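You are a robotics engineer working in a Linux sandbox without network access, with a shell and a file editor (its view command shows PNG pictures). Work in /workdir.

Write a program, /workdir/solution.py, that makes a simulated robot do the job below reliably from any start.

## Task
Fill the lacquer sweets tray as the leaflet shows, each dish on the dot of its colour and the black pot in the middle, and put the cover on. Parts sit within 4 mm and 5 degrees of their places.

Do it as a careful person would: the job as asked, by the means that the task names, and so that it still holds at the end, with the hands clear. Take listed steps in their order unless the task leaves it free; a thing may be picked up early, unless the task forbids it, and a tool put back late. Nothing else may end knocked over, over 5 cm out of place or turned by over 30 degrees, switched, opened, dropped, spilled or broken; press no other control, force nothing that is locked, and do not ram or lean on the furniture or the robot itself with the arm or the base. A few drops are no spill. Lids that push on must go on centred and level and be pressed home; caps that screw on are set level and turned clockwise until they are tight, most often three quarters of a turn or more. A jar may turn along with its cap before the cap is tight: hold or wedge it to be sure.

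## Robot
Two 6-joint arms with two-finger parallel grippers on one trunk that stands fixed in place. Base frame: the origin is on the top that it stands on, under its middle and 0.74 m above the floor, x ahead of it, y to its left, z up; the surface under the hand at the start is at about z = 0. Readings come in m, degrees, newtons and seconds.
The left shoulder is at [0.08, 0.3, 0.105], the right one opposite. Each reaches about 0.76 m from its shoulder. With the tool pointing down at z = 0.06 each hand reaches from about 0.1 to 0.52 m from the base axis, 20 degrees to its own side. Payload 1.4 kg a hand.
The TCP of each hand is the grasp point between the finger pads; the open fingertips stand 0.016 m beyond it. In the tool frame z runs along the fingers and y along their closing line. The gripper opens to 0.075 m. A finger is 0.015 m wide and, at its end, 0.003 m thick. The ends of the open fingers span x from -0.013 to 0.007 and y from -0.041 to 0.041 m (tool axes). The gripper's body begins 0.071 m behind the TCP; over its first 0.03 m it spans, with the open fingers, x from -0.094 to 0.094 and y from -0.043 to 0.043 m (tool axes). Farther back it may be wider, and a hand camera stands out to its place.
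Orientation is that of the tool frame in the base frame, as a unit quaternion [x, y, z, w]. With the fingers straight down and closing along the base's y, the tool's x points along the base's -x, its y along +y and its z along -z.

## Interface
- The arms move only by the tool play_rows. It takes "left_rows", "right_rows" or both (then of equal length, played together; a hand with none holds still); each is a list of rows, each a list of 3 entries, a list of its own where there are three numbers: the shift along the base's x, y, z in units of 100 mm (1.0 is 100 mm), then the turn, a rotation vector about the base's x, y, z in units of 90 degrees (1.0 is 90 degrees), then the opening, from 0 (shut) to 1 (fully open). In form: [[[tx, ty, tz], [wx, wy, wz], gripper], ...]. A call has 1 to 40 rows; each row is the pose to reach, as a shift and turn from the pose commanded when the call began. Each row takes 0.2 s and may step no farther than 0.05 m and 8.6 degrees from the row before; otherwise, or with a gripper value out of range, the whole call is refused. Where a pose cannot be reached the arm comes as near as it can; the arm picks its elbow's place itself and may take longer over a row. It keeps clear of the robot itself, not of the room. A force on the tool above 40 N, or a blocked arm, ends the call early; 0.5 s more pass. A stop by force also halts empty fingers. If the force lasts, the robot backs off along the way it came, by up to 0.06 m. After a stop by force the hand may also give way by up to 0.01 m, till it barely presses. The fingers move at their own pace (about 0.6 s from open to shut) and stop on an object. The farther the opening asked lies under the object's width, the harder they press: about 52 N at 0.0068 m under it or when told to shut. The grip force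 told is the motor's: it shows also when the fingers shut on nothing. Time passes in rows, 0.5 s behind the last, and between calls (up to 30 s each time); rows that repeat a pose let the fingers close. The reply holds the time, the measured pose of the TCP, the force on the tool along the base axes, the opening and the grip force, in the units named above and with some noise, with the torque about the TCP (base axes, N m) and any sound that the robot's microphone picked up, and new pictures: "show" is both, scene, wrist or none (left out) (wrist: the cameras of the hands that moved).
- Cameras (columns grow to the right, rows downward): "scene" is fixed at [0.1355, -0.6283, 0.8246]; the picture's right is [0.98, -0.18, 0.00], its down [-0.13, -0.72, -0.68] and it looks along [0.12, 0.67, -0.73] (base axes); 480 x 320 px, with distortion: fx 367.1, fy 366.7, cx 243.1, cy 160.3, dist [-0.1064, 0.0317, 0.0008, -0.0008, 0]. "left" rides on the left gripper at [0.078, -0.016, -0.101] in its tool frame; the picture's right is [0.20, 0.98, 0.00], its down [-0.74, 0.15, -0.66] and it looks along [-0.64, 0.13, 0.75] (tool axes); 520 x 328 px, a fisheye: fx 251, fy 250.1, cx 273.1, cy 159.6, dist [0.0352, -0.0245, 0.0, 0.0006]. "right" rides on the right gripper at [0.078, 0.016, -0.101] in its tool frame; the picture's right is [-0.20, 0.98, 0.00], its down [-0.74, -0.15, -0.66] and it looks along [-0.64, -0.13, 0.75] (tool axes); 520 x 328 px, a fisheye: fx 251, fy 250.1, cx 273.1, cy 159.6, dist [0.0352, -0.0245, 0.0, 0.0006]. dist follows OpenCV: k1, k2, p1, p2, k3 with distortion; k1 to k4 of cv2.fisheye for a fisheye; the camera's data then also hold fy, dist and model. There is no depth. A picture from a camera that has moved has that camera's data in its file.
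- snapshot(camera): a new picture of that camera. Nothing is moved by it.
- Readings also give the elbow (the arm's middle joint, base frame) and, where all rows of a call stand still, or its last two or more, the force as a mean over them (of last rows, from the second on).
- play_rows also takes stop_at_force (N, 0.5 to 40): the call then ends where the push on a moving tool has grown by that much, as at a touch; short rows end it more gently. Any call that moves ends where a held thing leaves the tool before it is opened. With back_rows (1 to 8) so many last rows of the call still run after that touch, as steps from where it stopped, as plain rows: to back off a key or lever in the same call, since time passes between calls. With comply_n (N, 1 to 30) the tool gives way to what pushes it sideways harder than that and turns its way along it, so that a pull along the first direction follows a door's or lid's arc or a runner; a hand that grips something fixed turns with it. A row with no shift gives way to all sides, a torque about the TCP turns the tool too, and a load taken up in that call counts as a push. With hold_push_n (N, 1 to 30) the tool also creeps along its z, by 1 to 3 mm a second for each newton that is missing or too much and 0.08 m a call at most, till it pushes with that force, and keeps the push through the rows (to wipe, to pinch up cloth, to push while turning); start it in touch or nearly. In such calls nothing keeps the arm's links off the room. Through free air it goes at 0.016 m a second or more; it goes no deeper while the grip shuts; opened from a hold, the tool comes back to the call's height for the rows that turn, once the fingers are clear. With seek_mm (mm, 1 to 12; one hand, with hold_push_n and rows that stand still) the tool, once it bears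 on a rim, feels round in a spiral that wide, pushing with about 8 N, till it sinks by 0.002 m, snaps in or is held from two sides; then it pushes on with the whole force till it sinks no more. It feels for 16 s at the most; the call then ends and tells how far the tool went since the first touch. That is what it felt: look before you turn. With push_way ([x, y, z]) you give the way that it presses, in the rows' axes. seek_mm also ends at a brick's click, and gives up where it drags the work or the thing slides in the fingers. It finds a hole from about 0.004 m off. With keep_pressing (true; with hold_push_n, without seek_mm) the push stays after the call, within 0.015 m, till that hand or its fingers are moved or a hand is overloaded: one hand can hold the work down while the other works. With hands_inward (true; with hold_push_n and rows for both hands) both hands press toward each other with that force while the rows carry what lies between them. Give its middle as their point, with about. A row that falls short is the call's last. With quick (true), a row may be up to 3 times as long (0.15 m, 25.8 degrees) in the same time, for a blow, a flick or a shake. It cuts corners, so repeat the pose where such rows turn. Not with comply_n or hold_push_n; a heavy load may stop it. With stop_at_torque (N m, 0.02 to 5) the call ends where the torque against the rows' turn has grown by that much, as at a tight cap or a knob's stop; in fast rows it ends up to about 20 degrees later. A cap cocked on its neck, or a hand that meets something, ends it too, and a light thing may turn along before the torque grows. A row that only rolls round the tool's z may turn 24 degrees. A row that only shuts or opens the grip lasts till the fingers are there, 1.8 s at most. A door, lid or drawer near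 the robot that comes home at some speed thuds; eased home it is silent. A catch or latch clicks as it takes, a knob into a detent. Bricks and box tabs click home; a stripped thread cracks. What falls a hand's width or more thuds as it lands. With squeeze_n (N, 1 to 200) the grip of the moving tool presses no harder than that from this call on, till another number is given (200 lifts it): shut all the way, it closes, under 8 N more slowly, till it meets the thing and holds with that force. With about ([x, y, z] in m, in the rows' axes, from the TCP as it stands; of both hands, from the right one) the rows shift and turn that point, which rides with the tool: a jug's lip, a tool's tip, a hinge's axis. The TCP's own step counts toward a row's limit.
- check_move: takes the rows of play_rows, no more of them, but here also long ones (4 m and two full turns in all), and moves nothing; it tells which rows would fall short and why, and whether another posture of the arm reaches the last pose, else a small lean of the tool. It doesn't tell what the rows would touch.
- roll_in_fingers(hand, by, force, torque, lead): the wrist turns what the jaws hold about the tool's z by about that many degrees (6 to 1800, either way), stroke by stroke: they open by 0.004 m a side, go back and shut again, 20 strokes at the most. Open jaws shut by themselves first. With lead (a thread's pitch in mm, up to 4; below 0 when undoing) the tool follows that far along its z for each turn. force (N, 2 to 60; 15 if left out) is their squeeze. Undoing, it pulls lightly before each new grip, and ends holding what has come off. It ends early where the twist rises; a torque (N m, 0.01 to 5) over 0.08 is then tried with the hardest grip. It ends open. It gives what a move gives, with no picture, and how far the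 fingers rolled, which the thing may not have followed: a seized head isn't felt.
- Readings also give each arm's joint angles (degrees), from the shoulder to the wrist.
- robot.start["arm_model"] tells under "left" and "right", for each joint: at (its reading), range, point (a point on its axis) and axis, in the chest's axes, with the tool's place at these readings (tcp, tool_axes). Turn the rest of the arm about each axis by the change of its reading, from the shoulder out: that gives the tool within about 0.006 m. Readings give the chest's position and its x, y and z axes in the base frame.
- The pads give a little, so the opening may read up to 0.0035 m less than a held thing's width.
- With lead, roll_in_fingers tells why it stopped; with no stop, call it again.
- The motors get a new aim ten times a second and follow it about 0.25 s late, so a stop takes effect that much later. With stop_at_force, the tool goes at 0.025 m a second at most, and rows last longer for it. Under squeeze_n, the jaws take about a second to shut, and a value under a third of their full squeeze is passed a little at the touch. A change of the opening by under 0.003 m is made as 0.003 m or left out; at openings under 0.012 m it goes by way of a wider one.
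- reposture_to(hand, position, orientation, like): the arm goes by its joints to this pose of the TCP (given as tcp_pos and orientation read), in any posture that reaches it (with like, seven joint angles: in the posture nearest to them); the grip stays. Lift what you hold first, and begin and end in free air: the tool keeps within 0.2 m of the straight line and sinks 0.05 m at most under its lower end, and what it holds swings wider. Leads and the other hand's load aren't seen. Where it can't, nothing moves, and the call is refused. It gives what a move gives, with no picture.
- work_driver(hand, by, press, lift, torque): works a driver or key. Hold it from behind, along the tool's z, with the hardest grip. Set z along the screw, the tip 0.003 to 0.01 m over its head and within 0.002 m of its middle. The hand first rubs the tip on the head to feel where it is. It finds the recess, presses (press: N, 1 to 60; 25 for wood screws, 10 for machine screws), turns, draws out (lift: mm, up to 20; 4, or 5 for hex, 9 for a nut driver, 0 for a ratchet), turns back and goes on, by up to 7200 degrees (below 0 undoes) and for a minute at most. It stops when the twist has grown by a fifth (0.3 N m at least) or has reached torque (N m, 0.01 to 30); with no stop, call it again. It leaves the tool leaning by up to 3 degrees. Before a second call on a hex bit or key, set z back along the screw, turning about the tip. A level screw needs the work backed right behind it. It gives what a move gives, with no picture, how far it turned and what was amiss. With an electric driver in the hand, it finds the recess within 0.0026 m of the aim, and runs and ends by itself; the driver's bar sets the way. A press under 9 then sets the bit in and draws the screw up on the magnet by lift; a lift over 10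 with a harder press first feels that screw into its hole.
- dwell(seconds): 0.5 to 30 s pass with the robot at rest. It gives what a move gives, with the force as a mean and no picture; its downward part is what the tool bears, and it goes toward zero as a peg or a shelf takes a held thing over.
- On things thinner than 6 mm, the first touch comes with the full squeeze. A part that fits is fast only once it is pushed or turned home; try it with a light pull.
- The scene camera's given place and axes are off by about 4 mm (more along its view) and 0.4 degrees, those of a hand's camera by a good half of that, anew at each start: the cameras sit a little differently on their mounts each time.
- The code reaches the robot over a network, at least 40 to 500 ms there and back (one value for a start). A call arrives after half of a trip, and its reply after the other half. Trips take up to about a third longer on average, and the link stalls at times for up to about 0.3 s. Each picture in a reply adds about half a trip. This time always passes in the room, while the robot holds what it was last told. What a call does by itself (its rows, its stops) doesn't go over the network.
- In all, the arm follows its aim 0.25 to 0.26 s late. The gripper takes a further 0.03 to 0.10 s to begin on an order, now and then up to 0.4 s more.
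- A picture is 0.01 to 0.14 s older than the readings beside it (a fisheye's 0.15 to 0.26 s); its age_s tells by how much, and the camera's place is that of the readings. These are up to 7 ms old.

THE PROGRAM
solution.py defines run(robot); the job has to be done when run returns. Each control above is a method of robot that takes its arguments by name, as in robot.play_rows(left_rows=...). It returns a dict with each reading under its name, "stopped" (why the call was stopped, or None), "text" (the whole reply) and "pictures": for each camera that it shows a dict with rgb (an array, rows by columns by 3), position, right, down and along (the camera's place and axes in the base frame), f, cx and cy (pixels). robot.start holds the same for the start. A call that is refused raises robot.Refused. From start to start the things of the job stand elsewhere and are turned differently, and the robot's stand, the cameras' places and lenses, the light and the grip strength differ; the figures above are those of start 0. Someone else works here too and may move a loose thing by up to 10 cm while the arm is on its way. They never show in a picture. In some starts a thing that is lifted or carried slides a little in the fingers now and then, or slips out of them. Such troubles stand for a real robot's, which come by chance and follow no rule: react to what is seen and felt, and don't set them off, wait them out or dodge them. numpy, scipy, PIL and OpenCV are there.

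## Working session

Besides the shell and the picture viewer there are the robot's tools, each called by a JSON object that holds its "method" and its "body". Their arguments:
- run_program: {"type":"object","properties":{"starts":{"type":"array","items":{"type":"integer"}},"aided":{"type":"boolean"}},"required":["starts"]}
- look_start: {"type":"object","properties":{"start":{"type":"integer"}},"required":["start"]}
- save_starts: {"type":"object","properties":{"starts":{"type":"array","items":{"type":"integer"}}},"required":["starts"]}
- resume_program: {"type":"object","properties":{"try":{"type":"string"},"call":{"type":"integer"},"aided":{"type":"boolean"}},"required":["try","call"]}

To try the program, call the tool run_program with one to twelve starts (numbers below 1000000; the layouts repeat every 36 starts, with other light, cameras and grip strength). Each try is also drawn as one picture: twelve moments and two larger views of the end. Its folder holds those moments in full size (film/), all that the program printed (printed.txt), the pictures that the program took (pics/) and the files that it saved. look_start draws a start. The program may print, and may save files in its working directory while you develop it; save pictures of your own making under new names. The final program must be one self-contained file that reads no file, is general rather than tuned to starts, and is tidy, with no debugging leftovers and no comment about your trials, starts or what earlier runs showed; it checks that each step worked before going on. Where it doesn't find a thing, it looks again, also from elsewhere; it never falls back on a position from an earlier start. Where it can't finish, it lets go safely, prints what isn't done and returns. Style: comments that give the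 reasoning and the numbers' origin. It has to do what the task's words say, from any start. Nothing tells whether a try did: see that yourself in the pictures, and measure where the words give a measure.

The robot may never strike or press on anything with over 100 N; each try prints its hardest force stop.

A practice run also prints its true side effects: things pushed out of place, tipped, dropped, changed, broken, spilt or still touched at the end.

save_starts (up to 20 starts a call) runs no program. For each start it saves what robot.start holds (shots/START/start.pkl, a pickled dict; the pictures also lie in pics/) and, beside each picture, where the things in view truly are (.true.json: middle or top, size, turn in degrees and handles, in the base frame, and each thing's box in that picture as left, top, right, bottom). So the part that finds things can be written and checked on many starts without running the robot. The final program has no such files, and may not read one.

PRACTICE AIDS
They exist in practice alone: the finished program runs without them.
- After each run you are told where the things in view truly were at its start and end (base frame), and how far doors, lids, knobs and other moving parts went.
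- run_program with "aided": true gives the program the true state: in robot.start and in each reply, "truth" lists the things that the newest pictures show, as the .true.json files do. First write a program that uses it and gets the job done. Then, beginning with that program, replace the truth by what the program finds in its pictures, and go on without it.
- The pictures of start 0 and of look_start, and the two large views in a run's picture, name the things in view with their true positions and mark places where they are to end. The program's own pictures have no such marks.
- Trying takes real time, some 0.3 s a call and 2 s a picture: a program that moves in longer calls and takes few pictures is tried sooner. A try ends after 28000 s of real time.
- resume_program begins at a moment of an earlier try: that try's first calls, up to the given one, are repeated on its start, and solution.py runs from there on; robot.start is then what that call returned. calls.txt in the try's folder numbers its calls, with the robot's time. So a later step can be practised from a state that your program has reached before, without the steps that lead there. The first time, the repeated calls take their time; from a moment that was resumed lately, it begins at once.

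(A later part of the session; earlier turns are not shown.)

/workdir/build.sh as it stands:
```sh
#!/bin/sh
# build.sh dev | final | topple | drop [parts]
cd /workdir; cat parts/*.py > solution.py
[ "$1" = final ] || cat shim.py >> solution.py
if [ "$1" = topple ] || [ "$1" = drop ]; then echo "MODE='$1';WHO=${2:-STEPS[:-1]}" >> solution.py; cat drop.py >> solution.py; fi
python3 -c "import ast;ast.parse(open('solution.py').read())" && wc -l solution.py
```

```bash
cd /workdir && cat parts/50_arm.py parts/60_world.py
```

```text
# ---------------------------------------------------------------- moving

FULL_OPENING = 0.075


class Setback(Exception):
    """A step did not go as planned; the job looks again and plans anew."""


def read_pose(reply, hand):
    T = shift(*reply[hand + "_tcp_pos"])
    T[:3, :3] = Rotation.from_quat(reply[hand + "_orientation"]).as_matrix()
    return T


def gap(A, B):
    """Distance and angle between two poses."""
    v = to_vector(inv(A) @ B)
    return np.linalg.norm(v[3:]), np.linalg.norm(v[:3])


def line(A, B):
    """Closely spaced poses along the straight way from A to B."""
    v = to_vector(inv(A) @ B)
    count = int(max(np.linalg.norm(v[3:]) / 0.008, np.linalg.norm(v[:3]) / (2 * DEG))) + 1
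    return list(A @ to_pose(np.outer(np.arange(1, count + 1) / count, v)))


def skin(solid, step):
    """Points all over a solid's surface, for testing clearances."""
    hull, points = ConvexHull(solid.corners), [solid.corners]
    for a, b, c in solid.corners[hull.simplices]:
        for start, end in zip(*(np.linspace(a, d, 2 + int(np.ptp([a, b, c], axis=0).max() / step)) for d in (b, c))):
            points.append(np.linspace(start, end, 2 + int(np.linalg.norm(end - start) / step)))
    points = np.vstack(points)
    return points[np.unique((points / step).round() + 0.0, axis=0, return_index=True)[1]]


# The gripper's body with its camera, and the wrist behind it (tool frame).
BODY = np.vstack([skin(box((-0.094, 0.100), (-0.046, 0.046), (-0.115, -0.071)), 0.02),
                  skin(box((-0.085, -0.005), (-0.04, 0.04), (-0.27, -0.115)), 0.04)])
FINGER = skin(finger(0, 1), 0.008)


def finger_points(width):
    one = FINGER + [0, width / 2, 0]
    return np.vstack([one, one * [1, -1, 1]])


class Arm:
    """One arm, addressed in true poses: the estimated joint offsets are taken out of every command."""

    def __init__(self, robot, hand, estimate):
        self.robot, self.hand, self.estimate = robot, hand, estimate
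        self.opening = FULL_OPENING
        self.held = None          # name of the part in the fingers
        self.grip = None          # the kind of grip that it is held by
        self.held_seen = None     # its pose in the camera's frame
        self.held_pattern = None  # the texture of its top when that pose was measured
        self.trim = np.zeros(6)   # what friction and load need on top of the command
        self.read(robot.start)
        self.command = read_pose(robot.start, hand)
        self.adrift = True        # whether `command` is only a guess from the readings

    def read(self, reply):
        self.q = joints(self.hand, read_pose(reply, self.hand))
        self.width, self.posture = reply[self.hand + "_grip_width"], list(reply[self.hand + "_joint angles"])

    def anchor(self):
        """Rows count from the commanded pose, which is known exactly only after an absolute move."""
        if self.adrift:
            quaternion = Rotation.from_matrix(self.command[:3, :3]).as_quat()
            self.read(self.robot.reposture_to(hand=self.hand, position=self.command[:3, 3].tolist(),
                                              orientation=quaternion.tolist(), like=self.posture))
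            self.adrift = False

    def has_dropped(self):
        """The pads give by up to 3.5 mm; jaws that close twice as far have lost their part."""
        return self.held is not None and self.width < self.grip.width - 0.007

    def tool(self):
        return forward(self.hand, self.q + self.estimate.offsets(self.hand))

    def grasp(self):
        """The tool's pose in the frame of the part that it holds."""
        return inv(self.estimate.mount(self.hand) @ self.held_seen)

    def load(self):
        """Points on the fingers and on what they hold (tool frame)."""
        points = finger_points(max(self.opening, self.width))
        if self.held is None:
            return points
        return np.vstack([points, apply(inv(self.grasp()), skin(SHAPES[self.held].solids[0], 0.02))])

    def slack(self, T):
        """How far the tightest joint stays inside its range at each of these poses."""
        q = joints(self.hand, T) - self.estimate.offsets(self.hand)
        return np.minimum(q - LOWEST, HIGHEST - q).min(-1)

    def meets_itself(self, T):
        """Whether the robot would stop short of this pose to keep the gripper off either arm's column
        or the camera off the upper arm. The distances are those at which check_move objects."""
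        other_foot = foot(self.hand)[:2] * [1, -1]
        if np.linalg.norm(apply(T, BODY)[:, :2] - other_foot, axis=1).min() < 0.08:
            return True
        camera, *jaws = apply(T, np.array([[0.087, -0.017 * SIDE[self.hand], -0.118],
                                           [-0.025, 0.017, -0.05], [-0.025, -0.017, -0.05]]))
        if np.linalg.norm((camera - foot(self.hand))[:2]) > 0.3:
            return False
        off_arm = apply(inv(links(self.hand, joints(self.hand, T))[0]), camera[None])[0]
        return np.hypot(*off_arm[:2]) < 0.060 or min(np.hypot(*(p - foot(self.hand))[:2]) for p in jaws) < 0.122

    def raised(self, poses, floor):
        """The poses, lifted where needed to keep the fingers and their load above the floor."""
        poses = np.array(poses)
        poses[..., 2, 3] += np.maximum(floor - apply(poses, self.load())[..., 2].min(-1), 0)
        return poses

    def within_reach(self, poses):
        """The poses, with the fingers swung away from the arm's foot as little as it takes: that is
        how the wrist's short pitch range reaches high or far. No pose gets lower by it."""
        load, angles, out = self.load(), np.arange(46) * DEG, []
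        for T in poses:
            bearing = to_polar(self.hand, T)[0]
            leaned = to_pose(np.outer(angles, [np.sin(bearing), -np.cos(bearing), 0, 0, 0, 0])) @ T
            lowest = (leaned[:, 2, :3] @ load.T).min(1)
            leaned[:, :3, 3] = T[:3, 3] + np.outer(np.maximum(lowest[0] - lowest, 0), UP)
            slack = self.slack(leaned)
            if slack.max() < -2 * DEG:
                raise Setback("a pose is out of reach")
            out.append(leaned[np.minimum(slack, 0).argmax()])
        return np.array(out)

    def move(self, goal, **options):
        """Go straight to a pose nearby."""
        return self.play(self.within_reach(line(self.tool(), goal)), **options)

    def aim(self, T):
        """The pose to command for a true pose."""
        return forward(self.hand, joints(self.hand, T) + self.trim - self.estimate.offsets(self.hand))

    def rows(self, aims, opening):
        rows, turn = [], np.zeros(3)
        for T in aims:
            short = to_vector(T @ inv(self.command))[:3]
            turn = min(short, short - 2 * np.pi * unit(short), key=lambda v: np.linalg.norm(v - turn))
            rows.append([(10 * (T[:3, 3] - self.command[:3, 3])).tolist(), (turn / (90 * DEG)).tolist(),
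                         opening / FULL_OPENING])
        return {self.hand + "_rows": rows}

    def would_fall_short(self, way, opening):
        aims = [self.aim(way[i]) for i in np.linspace(0, len(way) - 1, 30).astype(int)]
        return any("fall short" in key for key in self.robot.check_move(**self.rows(aims, opening)))

    def play(self, poses, pace=0.03, pause=2, **options):
        """Follow closely spaced true poses at `pace` metres a row; tell why it stopped, if it did."""
        aims = [self.command]
        for T in poses:
            aims += line(aims[-1], self.aim(T))
        rows = [self.command]
        for aim, following in zip(aims[1:], aims[2:]):
            distance, angle = gap(rows[-1], following)
            if distance > pace or angle > min(8, 270 * pace) * DEG:
                rows.append(aim)
        rows = rows[1:] + [aims[-1]] * (1 + pause)
        for first in range(0, len(rows), 40):
            batch = rows[first:first + 40]
            reply = self.robot.play_rows(**self.rows(batch, self.opening), **options)
            self.read(reply)
            self.command = batch[-1]
            stopped = reply["stopped"] or next((key for key in reply if "out of reach" in key), "")
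            if stopped:  # the arm is then told to stay about where it is
                self.command, self.trim, self.adrift = read_pose(reply, self.hand), np.zeros(6), True
            if self.held is not None and "left the tool" in stopped or self.has_dropped():
                raise Setback("it slipped out of the fingers")
            if stopped:
                return stopped
        return None

    def settle(self, goal, tolerance, tries=3):
        """Friction leaves the arm a millimetre or two short: aim beyond until the readings agree."""
        goal = self.within_reach([goal])[0]
        for _ in range(tries):
            distance, angle = gap(self.tool(), goal)
            if distance < tolerance and angle < tolerance / 0.07:
                break
            error = joints(self.hand, goal) - self.estimate.offsets(self.hand) - self.q
            self.trim = np.clip(self.trim + 0.8 * error, -2 * DEG, 2 * DEG)
            self.play([goal], pause=1)

    def set_opening(self, width, **options):
        self.opening = min(width, FULL_OPENING)
        self.play([], pause=6 if width == 0 else 3, **options)

    def look(self):
        """A picture from the hand. A held part shows in it unchanged unless it has moved in the
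        fingers; then, and for a fresh grip, it is measured anew."""
        view = View(self.robot.snapshot(camera=self.hand)["pictures"][self.hand])
        view.hand, view.q = self.hand, joints(self.hand, view.read @ inv(self.estimate.mounts[self.hand]))
        self.q = view.q
        self.estimate.arrive(self.hand, view.q)
        view.pose = self.estimate.camera(self.hand, view.q)
        view.open[view.rays[..., 1] > 0.36] = 0  # the gripper's body
        view.classify()
        tool, fresh = inv(self.estimate.mount(self.hand)), self.held_pattern is None
        moved = self.held is not None and (fresh or not view.still_shows(self.held_pattern))
        if moved:
            fit = fit_in_hand(view, self.held, tool, self.width, self.held_seen, fresh)
            if fit.support > 0.3:
                self.held_seen = fit.pose
        for solid in Jaws(self.width).screens:
            view.open[view.mask(solid, tool, 4)] = 0
        if self.held is not None:
            shape = SHAPES[self.held]
            covered = np.any([view.mask(solid, self.held_seen, 2) for solid in shape.masks], axis=0)
            if moved:
                top = view.mask(prism(0.95 * shape.outline, shape.height - 0.001, shape.height), self.held_seen, 0)
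                self.held_pattern = view.texture() * view.open * covered * top
            view.carried = [(shape, self.held_seen)]
            view.open[covered] = 0
        return view


# ---------------------------------------------------------------- keeping track of the parts


def best_fit(fits):
    return max((fit for fit in fits if fit.merit() > 0.25), key=Fit.merit, default=None)


class World:
    """Where every part is, as the pictures tell it."""

    def __init__(self, estimate):
        self.estimate = estimate
        self.flat = set()    # parts that lie flat on the table, with their places in the estimate
        self.askew = {}      # poses of the parts that do not
        self.seated = {}     # poses, in the tray's frame, of the parts that are in their places
        self.last_seen = {}  # where the parts were that have gone missing
        self.fallen = set()  # parts that may have come to lie on or against something
        self.rng = np.random.default_rng(0)

    def pose(self, name):
        if name in self.seated:
            return self.pose("tray") @ self.seated[name] if "tray" in self.flat else None
        return self.estimate.part(name) if name in self.flat else self.askew.get(name)

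    def whereabouts(self, name):
        """Where a part is, or else where it was last."""
        return self.last_seen.get(name) if self.pose(name) is None else self.pose(name)

    def known(self):
        return [name for name in SHAPES if self.pose(name) is not None]

    def forget(self, name):
        self.flat.discard(name)
        self.askew.pop(name, None)
        self.seated.pop(name, None)

    def lose(self, name, T):
        self.forget(name)
        self.last_seen[name] = T

    def lay(self, name, T):
        self.forget(name)
        self.flat.add(name)
        self.estimate.put(name, T)

    def model(self, name):
        """The shape to search for and the group to fit. Seated parts move with the tray and hide
        most of it, so they join its group."""
        if name != "tray":
            return SHAPES[name], [(SHAPES[name], np.eye(4), 1.0)]
        shape = tray_shape([part for part in self.seated if part in DOTS])
        return shape, [(shape, np.eye(4), 1.0)] + [(SHAPES[part], T, 0.3) for part, T in self.seated.items()]

    def screens(self, view, name):
        """The other things, which may stand in front of a part."""
        skip = {name, *self.seated} if name == "tray" else {name}
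        return view.carried + [(SHAPES[other], inv(view.pose) @ self.pose(other))
                               for other in self.known() if other not in skip]

    def fit(self, view, name, start, prior, sigma, twins=False):
        """Fit a part's edges from this start (camera frame); for a dish, from its twins as well."""
        shape, group = self.model(name)
        fits = []
        for twin in shape.twins if twins and name in DOTS else [np.eye(4)]:
            fits.append(fit_edges(view, group, start @ twin, prior @ twin, sigma, self.screens(view, name)))
            fits[-1].match = match(view, shape, fits[-1].pose[None])[0]
        return max(fits, key=Fit.merit)

    def peer(self, view):
        """Look at the filled tray through the cover's window; tell whether it is where it should be.
        Glare spoils the colours and many of the edges, so only poses near the expected one are tried."""
        T = inv(view.pose) @ self.pose("tray")
        starts = [T] + [T @ shift(*offset) for offset in hexagon(0.006)]
        fit = max((self.fit(view, "tray", start, start, spread(1, 2, 5, 3)) for start in starts),
                  key=lambda fit: fit.support)
        found = fit.support > 0.22 and fit.amount > 15 and self.estimate.observe("tray", view.hand, view.q, fit)
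        view.pose = self.estimate.camera(view.hand, view.q)
        return found

    def track(self, view, name):
        """Fit a part where it is expected; None if it is not there."""
        T = inv(view.pose) @ self.pose(name)
        sigma = spread(2, 6, 15, 6) if name in self.flat else spread(8, 8, 15, 10)
        fit = self.fit(view, name, T, T, sigma)
        if fit.support < 0.7:
            start = search(view, self.model(name)[0], [T], spread(0.7, 5, 8, 2), self.rng)[0]
            prior = T @ rot_z(yaw_of(inv(T) @ start))
            fit = max(fit, self.fit(view, name, start, prior, sigma, twins=True), key=Fit.merit)
        return fit if fit.support > 0.45 and fit.match > 0.15 and fit.amount > 15 else None

    def in_seat(self, view, name, place):
        """Fit a part that should lie in this place of the tray. Most of it is hidden there, so
        a pose off the floor is believed only if it explains clearly more."""
        T = inv(view.pose) @ self.pose("tray") @ place
        flat = self.fit(view, name, T, T, spread(0.7, 3, 3, 0.8))
        free = self.track(view, name)
        if free and free.support > 1.15 * flat.support + 0.02 and (inv(T) @ free.pose)[2, 3] > -0.003:
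            return free
        return flat if flat.support > 0.4 and flat.match > 0.07 else None

    def check_seat(self, view, name):
        """Count a part as seated only if the picture shows it so. On the floor between the ribs it
        is within 2 mm of its place; perched on a rib or the rim, it is higher or tilts by over 4 degrees."""
        place = seat(name) @ nearest_turn(name, self.pose("tray") @ seat(name), self.pose(name))
        fit = self.in_seat(view, name, place)
        if fit is None:
            self.lose(name, self.pose(name))
            return
        self.forget(name)
        off = to_vector(inv(self.pose("tray") @ place) @ view.pose @ fit.pose)
        if np.hypot(*off[3:5]) < 0.0035 and off[5] < 0.004 and np.abs(off[:3]).max() < 4 * DEG:
            self.seated[name] = place
        else:
            self.askew[name] = view.pose @ fit.pose

    def taken(self, name, T, margin=0.01):
        """Whether another thing stands here; the sweets in one dish can look like another dish."""
        middle = T[:3, 3] * [1, 1, 0] + 0.003 * UP
        return any(SHAPES[other].solids[0].distance(apply(inv(self.pose(other)), middle[None]))[0] < margin
                   for other in self.known() if other not in (name, "leaflet", *self.seated))

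    def candidates(self, view, name, fallen):
        """Blobs that may be a part. One that has fallen is near where it fell, even if moved since."""
        ignore = np.zeros(view.open.shape, bool)
        if name not in ("tray", "cover"):
            for other in ["cover", "leaflet"] + ([] if fallen else ["tray"]):
                if self.pose(other) is not None:
                    ignore |= view.mask(SHAPES[other].solids[0], inv(view.pose) @ self.pose(other), 0)
        if fallen:
            ignore |= np.linalg.norm(view.ground(0.02) - self.whereabouts(name)[:2, 3], axis=-1) > 0.28
        return blobs(view, name, ignore)

    def seeds(self, view, points, radius, height):
        """Level poses over a blob. It may be a whole part or only its rim, so try its middle as well."""
        seeds = np.zeros((500, 6))
        seeds[:, 2] = self.rng.uniform(-np.pi, np.pi, len(seeds))
        seeds[:, 3:5] = points[self.rng.integers(len(points), size=len(seeds))]
        seeds[::2, 3:5] = points.mean(0) + self.rng.normal(size=(len(seeds) // 2, 2)) * 0.3 * radius
        seeds[:, 5] = np.maximum(self.rng.uniform(-height / 2, height, len(seeds)), 0)
        return inv(view.pose) @ to_pose(seeds)

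    def standing(self, view, name):
        """Fits of a part that stands on the table, anywhere in the picture."""
        shape = self.model(name)[0]
        for points in self.candidates(view, name, False):
            seeds = self.seeds(view, points, shape.radius, 0)
            T, score = search(view, shape, seeds, spread(0.7, 12, 200 * shape.radius, 3), self.rng)
            if score > 0.25 and not self.taken(name, view.pose @ T):
                prior = inv(view.pose) @ levelled(view.pose @ T)
                yield self.fit(view, name, T, prior, spread(2, 10, 30, 10), twins=True)

    def leaning(self, view, name):
        """Fits of a part that has fallen onto the tray or against something."""
        shape = SHAPES[name]
        for points in self.candidates(view, name, True):
            T, score = search(view, shape, self.seeds(view, points, shape.radius, 0.045), spread(10, 12, 10, 8), self.rng)
            if score > 0.25:
                yield self.fit(view, name, T, T, spread(15, 10, 20, 20), twins=True)

    def toppled(self, view, name):
        """Fits of a part that lies on a wall: on the table, or else anyhow on something."""
        shape, walls = SHAPES[name], RIGHTING[name][:4 if name in DOTS else 1]
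        for points, grip in itertools.product(self.candidates(view, name, True), walls):
            aloft = self.taken(name, shift(*points.mean(0)), 0.03)
            seeds = self.seeds(view, points, shape.radius, 0.045 * aloft)
            scatter = spread(10, 12, 10, 8) if aloft else spread(0.7, 12, 10, 3)
            T, score = search(view, shape, seeds, scatter, self.rng, inv(grip.frame))
            if score > 0.35:
                prior = T if aloft else inv(view.pose) @ levelled(view.pose @ T @ grip.frame) @ inv(grip.frame)
                yield self.fit(view, name, T, prior, spread(10, 10, 15, 15) if aloft else spread(3, 3, 8, 8))

    def find(self, view, name):
        """The best fit of a part anywhere in the picture, or None. That it has toppled is believed
        only if this explains clearly more."""
        if name not in self.fallen:
            return best_fit(self.standing(view, name))
        best = best_fit([*self.standing(view, name), *self.leaning(view, name)])
        if name == "cover":
            return best
        lying = best_fit(self.toppled(view, name)) if best is None or best.merit() < 0.6 else None
        if lying is not None and (best is None or best.merit() < 0.85 * lying.merit()):
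            best = lying
        return best if best is not None and lid_outward(view, name, best) else None

    def record(self, view, name, fit):
        """Enter a fit: as another look at a part, as its new place, or as a pose off the table."""
        T = view.pose @ fit.pose
        if name in self.fallen and self.taken(name, T):
            self.forget(name)
            self.askew[name] = T
        elif not (name in self.flat and self.estimate.observe(name, view.hand, view.q, fit)):
            self.lay(name, T)
            if not self.estimate.observe(name, view.hand, view.q, fit) and name != "tray":
                self.flat.discard(name)
                self.askew[name] = T
        view.pose = self.estimate.camera(view.hand, view.q)

    def in_sight(self, view, name):
        """The share of a part's outline that should show in this picture, if it is near enough."""
        T = inv(view.pose) @ self.pose(name)
        if np.linalg.norm(T[:3, 3]) > 0.45:
            return 0.0
        shape = SHAPES[name]
        return view.shows(apply(T, at_height(shape.outline, shape.height)), self.screens(view, name)).mean()

    def update(self, view, name):
        """Find a part in this picture, where it was or elsewhere; tell whether it was found."""
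        fit = self.track(view, name) if self.pose(name) is not None else None
        fit = fit or self.find(view, name)
        if fit is not None:
            self.record(view, name, fit)
        return fit is not None

    def glance(self, view, skip):
        """Check on whatever else is in plain sight, since someone may have moved it."""
        for name in sorted(self.flat - set(skip)):
            if self.in_sight(view, name) > 0.7:
                self.update(view, name)

    def take_stock(self, views, names):
        """Find parts in a set of pictures. The best find says where a part is; the other finds
        that agree with it calibrate the arms."""
        finds = [(name, view, self.find(view, name)) for name in names for view in views]
        finds = sorted((find for find in finds if find[2]), key=lambda find: -find[2].merit())
        for name, view, fit in finds:
            T = view.pose @ fit.pose
            if self.pose(name) is None and name in self.fallen:
                self.askew[name] = T
            elif self.pose(name) is None and not self.taken(name, T):
                self.lay(name, T)
            if name in self.flat and view.hand is not None:
                distance, angle = gap(T @ nearest_turn(name, T, self.pose(name)), self.pose(name))
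                if distance < 0.06 and angle < 15 * DEG:
                    self.estimate.arrive(view.hand, view.q)
                    self.estimate.observe(name, view.hand, view.q, fit)
                    for other in views:
                        if other.hand is not None:
                            other.pose = self.estimate.camera(other.hand, other.q)

    def find_leaflet(self, views):
        """It only has to be kept clear of, so a coarse grid over the far side of the table will do."""
        grid = np.array([(0, 0, yaw * DEG, x, y, 0) for yaw in range(-114, -65, 6)
                         for x in np.arange(0.52, 0.74, 0.01) for y in np.arange(-0.4, 0.4, 0.02)])
        poses = to_pose(grid)
        scores = sum(match(view, SHAPES["leaflet"], inv(view.pose) @ poses) ** 2 for view in views)
        if scores.max() > 0.15:
            self.askew["leaflet"] = poses[scores.argmax()]
```

```bash
cd /workdir && cat parts/70_plan.py
```

```text
# ---------------------------------------------------------------- planning

# The mast between the arms, which leans back from its socket, and each arm's base plate and column.
FIXTURES = [prism(hexagon(0.055), 0, 0.09),
            Solid([*at_height(hexagon(0.03), 0.09), *at_height(hexagon(0.03) - [0.13, 0], 0.6)])]
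for _x, _y, _ in map(foot, HANDS):
    FIXTURES += [box((_x - 0.04, _x + 0.04), (_y - 0.10, _y + 0.10), (0, 0.02)),
                 prism(hexagon(0.035) + [_x, _y], 0, 0.10)]
# The robot refuses to bring the fingers within about a centimetre of these, as check_move shows.
BASES = [box((x - 0.03, x + 0.03), (y - 0.10, y + 0.10), (0, 0.08)) for x, y, _ in map(foot, HANDS)]

EMPTY_FLOOR = 0.11  # empty fingers travel above the tallest loose thing, the cover's knob
SHAFT = 0.036       # the last of the way down lies between dishes, and has to be level
RELAY_COST = 3.0    # setting a part down for a new grip counts as much as a grip tilted by 35 degrees


class Grip:
    """The ways to hold a part: tool poses in its frame, each with a cost that grows with its tilt.

    The fingers reach only `depth` below the top, so that they stay some millimetres above the
    tray's rim (for a dish), the dishes (for the pot) or the flange under the cover's knob.
    They come down the z axis of `frame`, and the part is set on the table in the pose `stance`."""

    def __init__(self, top, depth, width, opening, turns, easy_tilt=20, frame=np.eye(4), stance=np.eye(4)):
        self.top, self.width, self.opening, self.frame, self.stance = top, width, opening, frame, stance
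        self.release = width + 0.010
        pad, poses, costs = skin(finger(0, 1), 0.002), [], []
        for tilt in np.arange(-45, 46, 5) * DEG:
            points = apply(DOWN @ rot_y(tilt), pad)
            lowest = points[:, 2].min()
            touching = points[points[:, 2] < lowest + depth, 0]
            centred = shift(-(touching.min() + touching.max()) / 2, 0, top - depth - lowest)
            for turn in np.arange(turns) * 2 * np.pi / turns:
                poses.append(frame @ rot_z(turn) @ centred @ DOWN @ rot_y(tilt))
                costs.append((tilt / (easy_tilt * DEG)) ** 2)
        self.poses, self.costs = np.array(poses), np.array(costs)

    def clear_of(self, arm, T, tool, height):
        """A tool pose, drawn back till the fingers are this high over the top of the part at T."""
        base = T @ self.frame
        return base @ arm.raised(inv(base) @ tool, self.top + height)


def righting_grips(shape):
    """Grips for a part that lies on a wall or on its lid. It is put down on an edge, leaning 15
    degrees past its balance, and so sinks from its wall onto its bottom, or from its lid onto a wall."""
    moments = cv2.moments(shape.outline.astype(np.float32) * 1000)
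    centre = np.r_[np.array([moments["m10"], moments["m01"]]) / moments["m00"] / 1000, shape.height / 2]
    corners, walls = shape.solids[0].corners - centre, [normal for _, _, normal in sides(shape.outline)]
    for wall, under, onto, tilt in [(wall, wall, -UP, 90) for wall in walls] + [(walls[0], UP, walls[0], 180)]:
        axes = np.c_[np.cross(onto, under), -onto, -under]
        low, high = (corners @ axes).min(0), (corners @ axes).max(0)
        frame = shift(*centre + axes @ [0, (low[1] + high[1]) / 2, low[2]])
        frame[:3, :3] = axes
        lean = np.arctan2(-low[1], -low[2]) + 15 * DEG
        stance = to_pose(np.r_[np.cross(UP, wall) * (tilt * DEG - lean), 0, 0, 0])
        stance[:3, 3] = -stance[:3, :3] @ centre - (corners @ stance[2, :3]).min() * UP
        _, width, top = high - low
        yield Grip(top, 0.3 * top, width, FULL_OPENING, 2, frame=frame, stance=stance)


GRIPS = dict.fromkeys(DOTS, Grip(DISH_TOP, 0.017, 0.056, FULL_OPENING, 2))  # by its two parallel walls
GRIPS["pot"] = Grip(POT_TOP, 0.016, 0.050, 0.070, 6)
GRIPS["cover"] = Grip(KNOB_TOP, 0.018, 0.026, 0.050, 12, easy_tilt=12)  # a tilted hand sees less through it
RIGHTING = dict.fromkeys(DOTS, list(righting_grips(SHAPES["red"])))
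RIGHTING.update(pot=list(righting_grips(SHAPES["pot"])), cover=[])

# Where a true grip is not to be had, the hand may lean sideways (degrees) or stand beside the part
# (metres across the jaws), since closing jaws put that right; or it may grip off the part's middle.
DEVIATIONS = np.array([(lean, 0, 0) for lean in (0, -5, 5, -10, 10, -15, 15)]
                      + [(0, x, y) for x in (0, -0.007, 0.007) for y in (0, -0.006, 0.006) if x or y])


class Planner:
    """Chooses arms, grips, places to set a part down, and ways between them."""

    def __init__(self, world, arms):
        self.world, self.arms = world, arms

    def clearance(self, points, skip):
        """The least distance of each set of points from the fixtures and the known things."""
        least = np.min([solid.distance(points).min(-1) for solid in FIXTURES], axis=0)
        for name in self.world.known():
            if name != skip:
                local = apply(inv(self.world.pose(name)), points)
                for solid in SHAPES[name].solids:
                    least = np.minimum(least, solid.distance(local).min(-1))
        return least

    def body_room(self, poses, skip):
        points = apply(poses, BODY)
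        return np.minimum(self.clearance(points, skip), points[..., 2].min(-1))

    def strain(self, arm, poses, margin=2 * DEG):
        """A cost for coming near the joints' limits; infinite within the margin."""
        slack = arm.slack(poses)
        return np.where(slack < margin, np.inf, 1.5 * ramp(slack, 10 * DEG, 0) ** 2)

    def crowding(self, arm, poses, opening, name, cost, margin=0.0015):
        """Add to each finite cost one for the hand's coming near other things."""
        cost, possible = cost.copy(), np.isfinite(cost)
        if possible.any():
            fingers = self.clearance(apply(poses[possible], finger_points(opening)), name)
            room = np.minimum(fingers, self.body_room(poses[possible], name) / 4)
            blocked = (room < margin) | [arm.meets_itself(T) for T in poses[possible]]
            cost[possible] += np.where(blocked, np.inf, ramp(room, 0.005, 0))
            jaws = apply(poses[possible], finger_points(FULL_OPENING))
            for base in BASES:
                cost[possible] += 30 * ramp(base.distance(jaws).min(-1), 0.018, -0.012)
        return cost

    def seats(self, name):
        tray, turns = self.world.whereabouts("tray"), SHAPES[name].turns
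        return np.array([tray @ seat(name) @ rot_z(2 * np.pi * k / turns) for k in range(turns)])

    def seat_costs(self, arm, name, grasps, leeway=0):
        """The cost of seating a part, by grasp and by turn of the part. A plan keeps margins from
        the joints' limits and the neighbours; `leeway` gives them up once the part is in hand."""
        poses, margin = self.seats(name) @ grasps[:, None], (2 - leeway) * DEG
        cost = np.maximum(self.strain(arm, poses, margin), self.strain(arm, shift(z=SHAFT) @ poses, margin))
        return self.crowding(arm, poses, GRIPS[name].release, name, cost, 0.0015 * (1 - leeway))

    def spots(self, name):
        """Free places on the table, each with the cost of seating the part from there."""
        shape, grip = SHAPES[name], GRIPS[name]
        places = np.array([(x, y, 0) for x in np.arange(0.17, 0.52, 0.025) for y in np.arange(-0.45, 0.46, 0.025)])
        circle = at_height(hexagon(shape.radius), 0.005)
        room = self.clearance(places[:, None] + np.vstack([circle, circle / 2]), name)
        yaws = np.arange(0, 360 / shape.turns, 20) * DEG
        free = room > 0.02
        spots = to_pose([(0, 0, yaw, *place) for place in places[free] for yaw in yaws] or np.zeros((0, 6)))
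        onward = np.full(len(spots), np.inf)
        for arm in self.arms:
            costs = grip.costs + self.seat_costs(arm, name, grip.poses).min(1)
            for grasp, cost in zip(grip.poses[np.isfinite(costs)], costs[np.isfinite(costs)]):
                onward = np.minimum(onward, cost + self.strain(arm, spots @ grasp, 4 * DEG))
        onward += np.repeat(ramp(room[free], 0.07, 0.02), len(yaws))
        return spots[np.isfinite(onward)], onward[np.isfinite(onward)]

    def grip_for(self, name):
        """The kind of grip that comes at a part from above, however it lies."""
        T = self.world.pose(name)
        return max([GRIPS[name], *RIGHTING[name]], key=lambda grip: (T @ grip.frame)[2, 2] + 0.1 * (grip is GRIPS[name]))

    def picks(self, name, tried, relay):
        """The ways to pick a part up, for seating it directly or for a relay: cost, arm, opening,
        the tool's pose (part's frame) and the grasp that results."""
        grip, found = self.grip_for(name), []
        lean, off_middle, aside = DEVIATIONS.T
        grasps = grip.poses[:, None] @ np.array([shift(x) for x in off_middle])
        picks = grasps @ np.array([shift(y=y) @ rot_x(angle * DEG) for angle, y in zip(lean, aside)])
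        poses = self.world.pose(name) @ picks
        awkward = (lean / 4) ** 2 + 4 * (aside != 0) + np.where(off_middle, np.inf if name == "cover" else 3, 0)
        spots, onward = self.spots(name) if relay else (None, None)
        for arm in self.arms:
            cost = grip.costs[:, None] + awkward + self.strain(arm, poses)
            for i in np.flatnonzero(np.isfinite(cost).any(1)):
                if relay:
                    strain = self.strain(arm, spots @ grip.stance @ grip.poses[i], 4 * DEG)
                    cost[i] += RELAY_COST + (strain + onward).min(initial=np.inf)
                else:
                    cost[i] += self.seat_costs(arm, name, grip.poses[i:i + 1]).min()
            for hand, failed in tried:  # try another way than one that has just failed
                alike = np.linalg.norm(to_vector(inv(failed) @ grip.poses)[:, :3], axis=1) < 8 * DEG
                cost[alike] += 2 * (hand == arm.hand)
            # A narrower opening fits between things, but leaves less room for error.
            for opening, risk in ((grip.opening, 0), (grip.release, np.where(aside, np.inf, 1 + (lean / 2) ** 2))):
                total = self.crowding(arm, poses, opening, name, cost + risk)
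                found += [(total[i, k], arm, opening, picks[i, k], grasps[i, k])
                          for i, k in np.argwhere(np.isfinite(total))]
        return found

    def options(self, name, tried):
        """The picks, best first. Relays take long to work out and are often not needed."""
        direct = self.picks(name, tried, False) if self.grip_for(name) is GRIPS[name] else []
        direct.sort(key=lambda option: option[0])
        while direct and direct[0][0] < RELAY_COST:
            yield direct.pop(0)[1:]
        for option in sorted(direct + self.picks(name, tried, True), key=lambda option: option[0]):
            yield option[1:]

    def spot_for(self, arm):
        """Where to set down a part that cannot be seated as it is held."""
        spots, cost = self.spots(arm.held)
        poses = spots @ arm.grip.stance @ arm.grasp()
        cost = cost + self.strain(arm, poses) + 3 * np.linalg.norm(spots[:, :3, 3] - arm.tool()[:3, 3], axis=1)
        best = np.argsort(cost)[:400]
        cost = self.crowding(arm, poses[best], arm.grip.opening, arm.held, cost[best])
        if not np.isfinite(cost).any():
            raise Setback("no free place to set the part down")
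        return spots[best[cost.argmin()]]

    def floor(self, arm, poses):
        """How high a way has to keep. A load goes no higher than it must, but it allows for things
        near the way having been moved into it, and for missing things, which may be anywhere."""
        if arm.held is None:
            return EMPTY_FLOOR
        floor, reach = 0.055, SHAPES[arm.held].radius + 0.10
        for name in set(SHAPES) - {"leaflet", arm.held}:
            T = self.world.pose(name)
            for solid in SHAPES[name].solids:
                corners = apply(shift(z=FLOOR) if T is None else T, solid.corners)
                if T is None or np.linalg.norm(poses[:, None, :2, 3] - corners[:, :2], axis=-1).min() < reach:
                    floor = max(floor, corners[:, 2].max() + 0.018)
        return floor

    def way(self, arm, goal):
        """Up, across and down. The way across bends in or out where the leaflet or the mast is near.
        None if there is no clear way."""
        start = arm.tool()
        a, b = to_polar(arm.hand, start), to_polar(arm.hand, goal)
        steps = np.linspace(0, 1, 2 + int((np.abs(b - a) / [0.04, 0.015, 0.015, 0.06, 0.06, 0.06]).max()))
        best, most, ends = None, -np.inf, 0.0
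        for bend in (0, -0.05, 0.05, -0.10, 0.10, -0.18):
            across = np.array([from_polar(arm.hand, *(a + s * (b - a) + [0, bend * np.sin(np.pi * s), 0, 0, 0, 0]))
                               for s in steps])
            across = arm.raised(across, self.floor(arm, across))
            try:
                up, across, down = map(arm.within_reach, (line(start, across[0]), across, line(across[-1], goal)))
            except Setback:
                continue
            room = np.minimum(self.body_room(across, None), self.clearance(apply(across, arm.load()), None))
            if room.min() > most:
                best, most, ends = [*up, *across, *down], room.min(), min(room[0], room[-1])
                if most > min(0.015, ends) - 0.002:
                    break
        return best if most > min(0, ends - 0.002) else None
```

```bash
cd /workdir && cat parts/80_job.py; cat sub.py show.sh
```

```text
# ---------------------------------------------------------------- the job

# Bearing (degrees, toward the arm's own side) and distance of the places from which each hand
# looks over the table. The last is also where it waits, with its elbow out of the other arm's way.
LOOKOUTS = [(0, 0.33), (-40, 0.32), (-70, 0.16), (-25, 0.16), (20, 0.16), (65, 0.16), (40, 0.31)]
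LOOKOUT_HEIGHT = 0.15
SQUEEZE = 30   # N; firm on rigid lacquer, and well under the gripper's most
TOUCH = 15     # N; above the joints' friction, which also shows as force
ATTEMPTS = 14  # per part; a relay, a slip or a part that was moved each take one


class Missing(Exception):
    """A thing is not to be seen from anywhere."""


class Job:
    def __init__(self, robot):
        self.robot = robot
        mounts = {hand: inv(read_pose(robot.start, hand)) @ View(robot.start["pictures"][hand]).read
                  for hand in HANDS}
        self.estimate = Estimate(mounts)
        self.arms = [Arm(robot, hand, self.estimate) for hand in HANDS]
        self.world = World(self.estimate)
        self.planner = Planner(self.world, self.arms)
        self.troubles = (Setback, robot.Refused)
        self.working = list(self.arms)  # the arms that are not parked
        self.tried = []                 # the grips tried on the present part where it now lies

    # ------------------------------------------------------------ getting about

    def follow(self, arm, goal):
        arm.trim, way = np.zeros(6), self.planner.way(arm, goal)
        stopped = "no clear way" if way is None else arm.play(way)
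        if stopped:
            raise Setback(stopped)
        arm.anchor()

    def park(self, arm):
        if arm in self.working:
            bearing, distance = LOOKOUTS[-1]
            self.follow(arm, from_polar(arm.hand, SIDE[arm.hand] * bearing * DEG, distance, LOOKOUT_HEIGHT))
            self.working.remove(arm)

    def make_room(self, arm):
        """Only one arm at a time is over the table."""
        for other in self.arms:
            if other is not arm:
                self.park(other)

    def travel(self, arm, goal):
        self.make_room(arm)
        self.working = [arm]
        self.follow(arm, goal)

    def approach(self, arm, goal, tolerance):
        stopped = arm.move(goal, pace=0.015)
        if stopped:
            raise Setback(stopped)
        arm.settle(goal, tolerance)

    def lower(self, arm, goal, tolerance):
        """Approach a pose where something may be in the way; the soft arm then stays behind."""
        if arm.move(goal, pace=0.005, stop_at_force=TOUCH) or arm.tool()[2, 3] > goal[2, 3] + 0.007:
            raise Setback("something was in the way")
        arm.settle(goal, tolerance)

    # ------------------------------------------------------------ looking

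    def look_round(self, arm, places):
        """Pictures from above the table, from those of these bearings and distances that can be reached."""
        for bearing, distance in places:
            goal = from_polar(arm.hand, bearing, distance, LOOKOUT_HEIGHT)
            if self.planner.body_room(goal, None) > 0.01:
                arm.opening = FULL_OPENING
                try:
                    self.travel(arm, goal)
                except self.troubles as trouble:
                    print(f"looking round: {trouble}")
                    continue
                yield arm.look()

    def survey(self, turn):
        """Look over the whole table for what is missing, with the bearings turned by so many degrees."""
        views = []
        for arm in self.arms:
            if arm.held is None:
                views += self.look_round(arm, [(SIDE[arm.hand] * (a + turn) * DEG, r) for a, r in LOOKOUTS])
        views.append(View(self.robot.snapshot(camera="scene")["pictures"]["scene"]).classify())
        present = {*self.world.known(), *self.world.seated, *(arm.held for arm in self.arms)}
        self.world.take_stock(views, [name for name in ("tray", "cover") if name not in present])
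        if "leaflet" not in present:
            self.world.find_leaflet(views)
        self.world.take_stock(views, [name for name in STEPS[:-1] if name not in present])

    def locate(self, name):
        """Look for a missing part with an empty hand: round where it was last, then everywhere."""
        world = self.world
        if world.pose(name) is not None:
            return
        if name in world.last_seen:
            near = world.last_seen[name]
            arm = min((arm for arm in self.arms if arm.held is None),
                      key=lambda arm: to_polar(arm.hand, near)[1] + 0.1 * (arm not in self.working))
            bearing, distance = to_polar(arm.hand, near)[:2]
            # The camera sees best what lies 5 to 10 cm beyond the fingers.
            places = [(bearing + aside / max(distance, 0.2), np.clip(distance - short, 0.14, 0.42))
                      for short, aside in ((0.07, 0), (0.17, 0), (0.10, 0.10), (0.10, -0.10), (-0.03, 0))]
            for view in self.look_round(arm, places):
                world.glance(view, [])
                if world.update(view, name):
                    if name in world.fallen and gap(world.pose("tray") @ seat(name), world.pose(name))[0] < 0.01:
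                        world.check_seat(view, name)  # it may have dropped right into its place
                    if world.pose(name) is not None:
                        return
        for turn in (0, 17, -12):
            self.survey(turn)
            if world.pose(name) is not None:
                return
        raise Missing(f"the {name} is nowhere to be seen")

    def confirm(self, arm, name, planned):
        """Look at a part that a plan relies on; give its pose, turned to match the planned one."""
        view = arm.look()
        if not self.world.update(view, name):
            self.world.lose(name, planned)
            raise Setback(f"the {name} is no longer there")
        self.world.glance(view, [name])
        T = self.world.pose(name)
        T = T @ nearest_turn(name, T, planned)
        distance, angle = gap(T, planned)
        if distance > 0.025 or angle > 12 * DEG:
            self.tried = []
            raise Setback(f"the {name} has moved")
        return T

    # ------------------------------------------------------------ handling

    def choose(self, name):
        """The best pick that the robot's own check of reach and collisions lets pass."""
        for arm, opening, pick, grasp in itertools.islice(self.planner.options(name, self.tried), 60):
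            way = self.planner.way(arm, self.world.pose(name) @ pick)
            if way is not None:
                self.make_room(arm)
                if not arm.would_fall_short(way, opening):
                    return arm, opening, pick, grasp
        self.world.lose(name, self.world.pose(name))  # a closer look may tell otherwise
        raise Setback("no grip reaches both the part and its place")

    def pick(self, name):
        grip, T = self.planner.grip_for(name), self.world.pose(name)
        arm, arm.opening, pick, grasp = self.choose(name)
        self.tried.append((arm.hand, grasp))

        def above(height):
            return grip.clear_of(arm, T, T @ pick, height)

        self.travel(arm, arm.raised(above(0.035), EMPTY_FLOOR))
        for height, tolerance in ((0.012, 0.003), (0.006, 0.002)):
            T = self.confirm(arm, name, T)
            if arm.slack(T @ pick) < 0:
                raise Setback("the grip is out of reach")
            self.approach(arm, above(height), tolerance)
        self.lower(arm, T @ pick, 0.0015)
        if gap(arm.tool(), T @ pick)[0] > 0.005:
            raise Setback("the fingers did not get to the grip")
        arm.set_opening(0, squeeze_n=SQUEEZE)
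        if abs(arm.width - grip.width) > 0.005:
            raise Setback("the fingers did not close on the part")
        arm.held, arm.grip = name, grip
        arm.held_seen, arm.held_pattern = inv(grasp @ self.estimate.mount(arm.hand)), None
        self.world.lose(name, T)
        arm.look()
        self.approach(arm, shift(z=0.03) @ arm.tool(), 0.01)
        return arm

    def let_go(self, arm, place):
        """Open just enough, since neighbours are near, and draw the fingers back along the walls."""
        arm.set_opening(arm.grip.release)
        self.world.askew[arm.held], arm.held = arm.tool() @ inv(arm.grasp()), None
        self.approach(arm, arm.grip.clear_of(arm, place, arm.tool(), 0.035), 0.01)

    def set_down(self, arm):
        """Put the part on a free place on the table, to be taken anew."""
        name, spot = arm.held, self.planner.spot_for(arm)
        place = spot @ arm.grip.stance
        self.travel(arm, shift(z=0.05) @ place @ arm.grasp())
        self.world.glance(arm.look(), [])
        if self.planner.clearance(apply(spot, SHAPES[name].solids[0].corners), name) < 0.005:
            raise Setback("something has been put where the part was to go")
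        self.lower(arm, shift(z=0.012) @ place @ arm.grasp(), 0.002)
        arm.move(shift(z=-0.004) @ place @ arm.grasp(), pace=0.005, stop_at_force=TOUCH)
        self.let_go(arm, place)
        self.world.lay(name, spot)
        if not self.world.update(arm.look(), name):
            self.world.lose(name, spot)

    def insert(self, arm, turn, first_try):
        """Lower the part into its place in steps. The part and the tray show in the same picture,
        so the arm's own errors drop out of the comparison."""
        name, tray = arm.held, self.world.pose("tray")

        def above(height):
            return shift(z=height) @ tray @ seat(name) @ rot_z(2 * np.pi * turn / SHAPES[name].turns) @ arm.grasp()

        def measure(strictly=False):
            nonlocal tray
            if name != "cover":
                self.confirm(arm, "tray", tray)
            elif not self.world.peer(arm.look()) and strictly:
                self.world.lose("tray", tray)  # the other hand will tell whether it is gone or under glare
                raise Setback("the tray does not show through the cover")
            tray = self.world.pose("tray")

        self.travel(arm, above(0.07))
        # First over the neighbours' tops, then just over the rim, then down.
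        for height, tolerance in ((0.045, 0.0015), (0.021, 0.001), (0.018, 0.0007)):
            measure(strictly=first_try and height > SHAFT)
            if not np.isfinite(self.planner.seat_costs(arm, name, arm.grasp()[None], leeway=3)[0, turn]):
                raise Setback("the place cannot be reached with this grip")
            self.lower(arm, above(height), tolerance)
        arm.move(above(-0.002), pace=0.005, stop_at_force=TOUCH)
        self.estimate.loosen("tray")
        measure()
        if (arm.tool() @ inv(arm.grasp()))[2, 3] > FLOOR + 0.004:  # the ribs are 9 mm high
            raise Setback("it did not go down into its place")
        self.let_go(arm, tray @ seat(name))
        self.estimate.loosen("tray")
        self.world.fallen.add(name)
        view = arm.look()
        if name == "cover":
            self.world.peer(view)
        else:
            self.world.update(view, "tray")
        self.world.check_seat(view, name)

    def regroup(self):
        """After a setback: find out whether the fingers still hold their part, and loosen empty ones."""
        for arm in self.working:
            if arm.held is not None:
                arm.read(self.robot.dwell(seconds=1))  # the jaws take a moment to close on nothing
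            if arm.has_dropped():
                self.world.lose(arm.held, arm.tool() @ inv(arm.grasp()))
                self.world.fallen.add(arm.held)
                arm.held = None
            if arm.held is None and arm.opening == 0:
                arm.set_opening(arm.width + 0.012)

    def holder(self):
        return next((arm for arm in self.arms if arm.held is not None), None)

    def bring(self, name):
        """Get one part into its place, planning anew after each setback; tell whether it is there."""
        self.tried, insertions = [], 0
        for _ in range(ATTEMPTS):
            try:
                self.locate("tray")
                if self.holder() is None:
                    self.locate(name)
                    if name in self.world.seated:
                        break
                    self.pick(name)
                    insertions = 0
                arm = self.holder()
                costs = self.planner.seat_costs(arm, name, arm.grasp()[None], leeway=2)[0]
                if arm.grip is GRIPS[name] and np.isfinite(costs).any() and insertions < 3:
                    insertions += 1
                    self.insert(arm, costs.argmin(), insertions == 1)
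                else:
                    self.set_down(arm)
            except self.troubles as trouble:
                print(f"{name}: {trouble}")
                self.regroup()
            if name in self.world.seated:
                break
        return name in self.world.seated

    def withdraw(self):
        """Put down what is still in a hand, and take both hands away."""
        for _ in range(4):
            try:
                if self.holder() is not None:
                    self.set_down(self.holder())
                for arm in self.arms:
                    self.park(arm)
                return
            except self.troubles as trouble:
                print(f"withdrawing: {trouble}")
                self.regroup()

    def do(self):
        try:
            for name in STEPS:
                if not self.bring(name):
                    break
        except Missing as missing:
            print(missing)
        self.withdraw()
        undone = [name for name in STEPS if name not in self.world.seated]
        print("Not in place: " + ", ".join(undone) if undone else "The tray is filled and covered.")


def run(robot):
    Job(robot).do()
def sub(f,a,b,n=1):
    f=f if '/' in f or '.' in f else __import__('glob').glob('/workdir/parts/%s*'%f)[0]
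    s=open(f).read();assert s.count(a)>=1,(f,a);assert n==0 or s.count(a)==n,(f,a,s.count(a));open(f,'w').write(s.replace(a,b))
def between(f,a,b,new):
    import glob
    f=f if '.' in f else glob.glob('/workdir/parts/%s*'%f)[0];s=open(f).read();i=s.index(a);j=s.index(b,i) if b else len(s);open(f,'w').write(s[:i]+new+s[j:])
#!/bin/sh
# brief view of a run's print
grep -v -e glance -e settled -e 'in hand' -e '  track' -e 'held vs' -e 'stopped: None' "$@" | cut -c1-190
```

```bash
cd /workdir && cp solution.py sol_017.py && ./build.sh dev && cat t13.py && cat t11.py && cat dev.py | head -60
```

```text
1932 solution.py
# planner dry run on the true layouts
exec(open('dev.py').read())
import json
class Fake:
    def __init__(s,st):s.start=st
    def check_move(s,**k):return {'text':''}
def truth(i):
    d={}
    for f in glob.glob('shots/%d/pics/*.true.json'%i): d.update(tposes(json.load(open(f))['things']))
    return d
def setup(i,rng=None):
    st=pickle.load(open('shots/%d/start.pkl'%i,'rb'));rb=Fake(st);tp=truth(i)
    est=Estimate({h:inv(read_pose(st,h))@View(st['pictures'][h]).read for h in HANDS});arms=[Arm(rb,h,est) for h in HANDS];w=World(est)
    for n,T in tp.items():
        if n=='leaflet': w.askew[n]=T@shift(y=-.0965)
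        else: w.lay(n,T)
    if rng is not None:
        for k in (0,18): est.x[k:k+6]=rng.normal(size=6)*est.STEADY
    return w,arms,Planner(w,arms)
def goto(pl,arm,T):
    way=pl.way(arm,T)
    if way is None:raise Setback('no way')
    arm.q=joints(arm.hand,way[-1])-arm.estimate.offsets(arm.hand);return way
def dry(w,arms,pl):
    out=''
    for n in STEPS:
        if w.pose(n) is None: out+=' ?'+n;continue
        out+=' |'
        for k in range(4):
            try:
                arm,_,pick,g=next(o for o in pl.options(n,[]) if pl.way(o[0],w.pose(n)@o[2]) is not None);P=w.pose(n)
                goto(pl,arm,arm.raised(P@pick,max(EMPTY_FLOOR,GRIPS[n].top+.035)));arm.q=joints(arm.hand,arm.within_reach([shift(z=.03)@P@pick])[0])-arm.estimate.offsets(arm.hand)
                arm.held=n;arm.held_seen=inv(arm.estimate.mount(arm.hand))@inv(g);w.forget(n)
                out+=' %s%d'%(arm.hand[0],round(to_vector(rot_z(-yaw_of(g@DOWN))@g@DOWN)[1]/DEG))+('L%d'%round(gap(pick,g)[1]/DEG) if gap(pick,g)[1]>.01 else '')
                c=pl.seat_costs(arm,n,g[None],2)[0]
                S=pl.seats(n)[c.argmin()] if np.isfinite(c.min()) else pl.spot_for(arm)
                way=goto(pl,arm,shift(z=.06)@S@g);lean=max(tilt_of(T@inv(g)) for T in way)/DEG
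                if lean>20: out+='(%d)'%lean
                arm.held=None
                if np.isfinite(c.min()): w.seated[n]=seat(n);break
                w.lay(n,S)
            except Setback as e:
                out+=' FAIL %s: %s'%(n,e);w.forget(n)
                for a in arms:a.held=None
                break
    return out
if __name__=='__main__':
  for i in (map(int,sys.argv[1:]) if sys.argv[1:] else range(36)):
    t0=time.time();o=dry(*setup(i));print('%2d %2.0fs'%(i,time.time()-t0),o,flush=True)
exec(open('dev.py').read())
class Fake:
    def __init__(s,st):s.start=st
    def reposture_to(s,**k):return s.start
    def snapshot(s,camera):return s.r
for d in sys.argv[1:]:
    log=pickle.load(open(d+'/log.pkl','rb'));st=log[0]['start'];rb=Fake(st);tp=tposes(st['truth'])
    est=Estimate({h:inv(read_pose(st,h))@View(st['pictures'][h]).read for h in HANDS});arms={h:Arm(rb,h,est) for h in HANDS};w=World(est);views=[]
    for r in log[1:]:
        if r['tag']=='survey':rb.r=r;views.append(arms[r['hand']].snapshot())
        if r['tag']=='scene':views.append(View(r['pictures']['scene']).classify())
    od=w.detect;got={}
    def det(v,n,**k):
        f=od(v,n,**k)
        if f:
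            T=v.pose@f.pose;e=gap(T@nearest_turn(n,T,tp[n]),tp[n]);got.setdefault(n,[]).append('%d:%.2f%s'%(views.index(v),f.merit(),'X' if e[0]>.05 else 'y' if e[1]>.3 else ''))
        return f
    w.detect=det;t0=time.time()
    w.take_stock(views,['tray','cover']);w.find_leaflet(views);w.take_stock(views,STEPS[:-1]);print(d,'%.1fs'%(time.time()-t0),est.offsets('left')/DEG,est.offsets('right')/DEG)
    tp['leaflet']=tp['leaflet']@shift(y=-.0965)
    for n in tp:
        T=w.pose(n);print('  %-7s'%n,None if T is None else mmdeg(to_vector(inv(tp[n])@T@nearest_turn(n,T,tp[n])))[2:5],*got.get(n,[]))
import glob,pickle,time,sys
for _f in sorted(glob.glob('/workdir/parts/*.py')): exec(compile(open(_f).read(),_f,'exec'))
from mont import mont
np.set_printoptions(precision=2,suppress=True,linewidth=170,sign=' ',floatmode='fixed')
NAME={'lacquer sweets tray':'tray','melon seed pot':'pot','lacquer cover':'cover','leaflet':'leaflet',**{c+' sweets dish':c for c in DOTS}}
def tposes(things): return {NAME[t['name']]:shift(t['centre'][0],t['centre'][1],t['foot_top_z'][0])@rot_z(t['yaw']*DEG) for t in things if t['name'] in NAME}
def toolpose(r,h):
    T=shift(*r[h+'_tcp_pos']);T[:3,:3]=Rotation.from_quat(r[h+'_orientation']).as_matrix();return T
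def draw(view,items,s=2,gamma=.7):
    im=cv2.resize((255*np.clip(view.rgb[...,::-1]/255,0,1)**gamma).astype(np.uint8),None,fx=s,fy=s,interpolation=cv2.INTER_CUBIC)
    o=cv2.resize(view.open,None,fx=s,fy=s)>.5;im[cv2.Canny(o.astype(np.uint8)*255,1,1)>0]=(255,0,255)
    for sh,T,*c in items:
        e=sh.edges;p=apply(T,e['point']);k=(e.facing(inv(T)[:3,3])>.03)&view.shows(p,[])
        for u in view.project(p[k]): cv2.circle(im,tuple((((u+.5)*s-.5)*16).astype(int)),12,c[0] if c else (255,255,0),-1,cv2.LINE_AA,4)
    return im
def mmdeg(v): return np.r_[v[:3]/DEG,v[3:]*1e3]
def cases(d): return pickle.load(open(glob.glob('/workdir/runs/%03d_start*/cases.pkl'%d)[0] if isinstance(d,int) else '/workdir/runs/%s/cases.pkl'%d,'rb'))
def cview(c):
    v=View(c['pic']);v.pose=c['cam'];v.hand=c['hand']
    for sign in (-1,1): v.open[v.mask(finger(c['width'],sign),inv(c['mount']),4)]=0
    v.open[v.rays[...,1]>.36]=0
    return v.classify()
def cshow(c,names=('tray',),s=1.5,marks=True):
    v=cview(c);it=[(SHAPES[n],inv(v.pose)@c['poses'][n],(0,255,0)) for n in names if n in c['poses']]+([(SHAPES[c['held']],c['held_seen'])] if c['held'] else [])
    return draw(v,it if marks else [],s)
def cworld(c):
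    est=Estimate({});w=World(est)
    for n,T in c['poses'].items():
        if n in c['seated']:w.seated[n]=c['seated'][n]
        elif n in c['flat']:w.lay(n,T)
        else:w.askew[n]=T
    return w
def fs(f):return 'NONE' if f is None else 'sup %.2f amt %3.0f m %.2f'%(f.support,f.amount,f.match)
def bare(c):
    v=View(c['pic']);v.pose=c['cam'];v.hand=c['hand'];v.open[v.rays[...,1]>.36]=0;return v.classify()
def carry(c):
    v=bare(c)
    if c['held']:
        v.carried=[(SHAPES[c['held']],c['held_seen'])]
        for s in SHAPES[c['held']].masks:v.open[v.mask(s,c['held_seen'],2)]=0
    for s in Jaws(c['width']).screens:v.open[v.mask(s,inv(c['mount']),4)]=0
    return v
```

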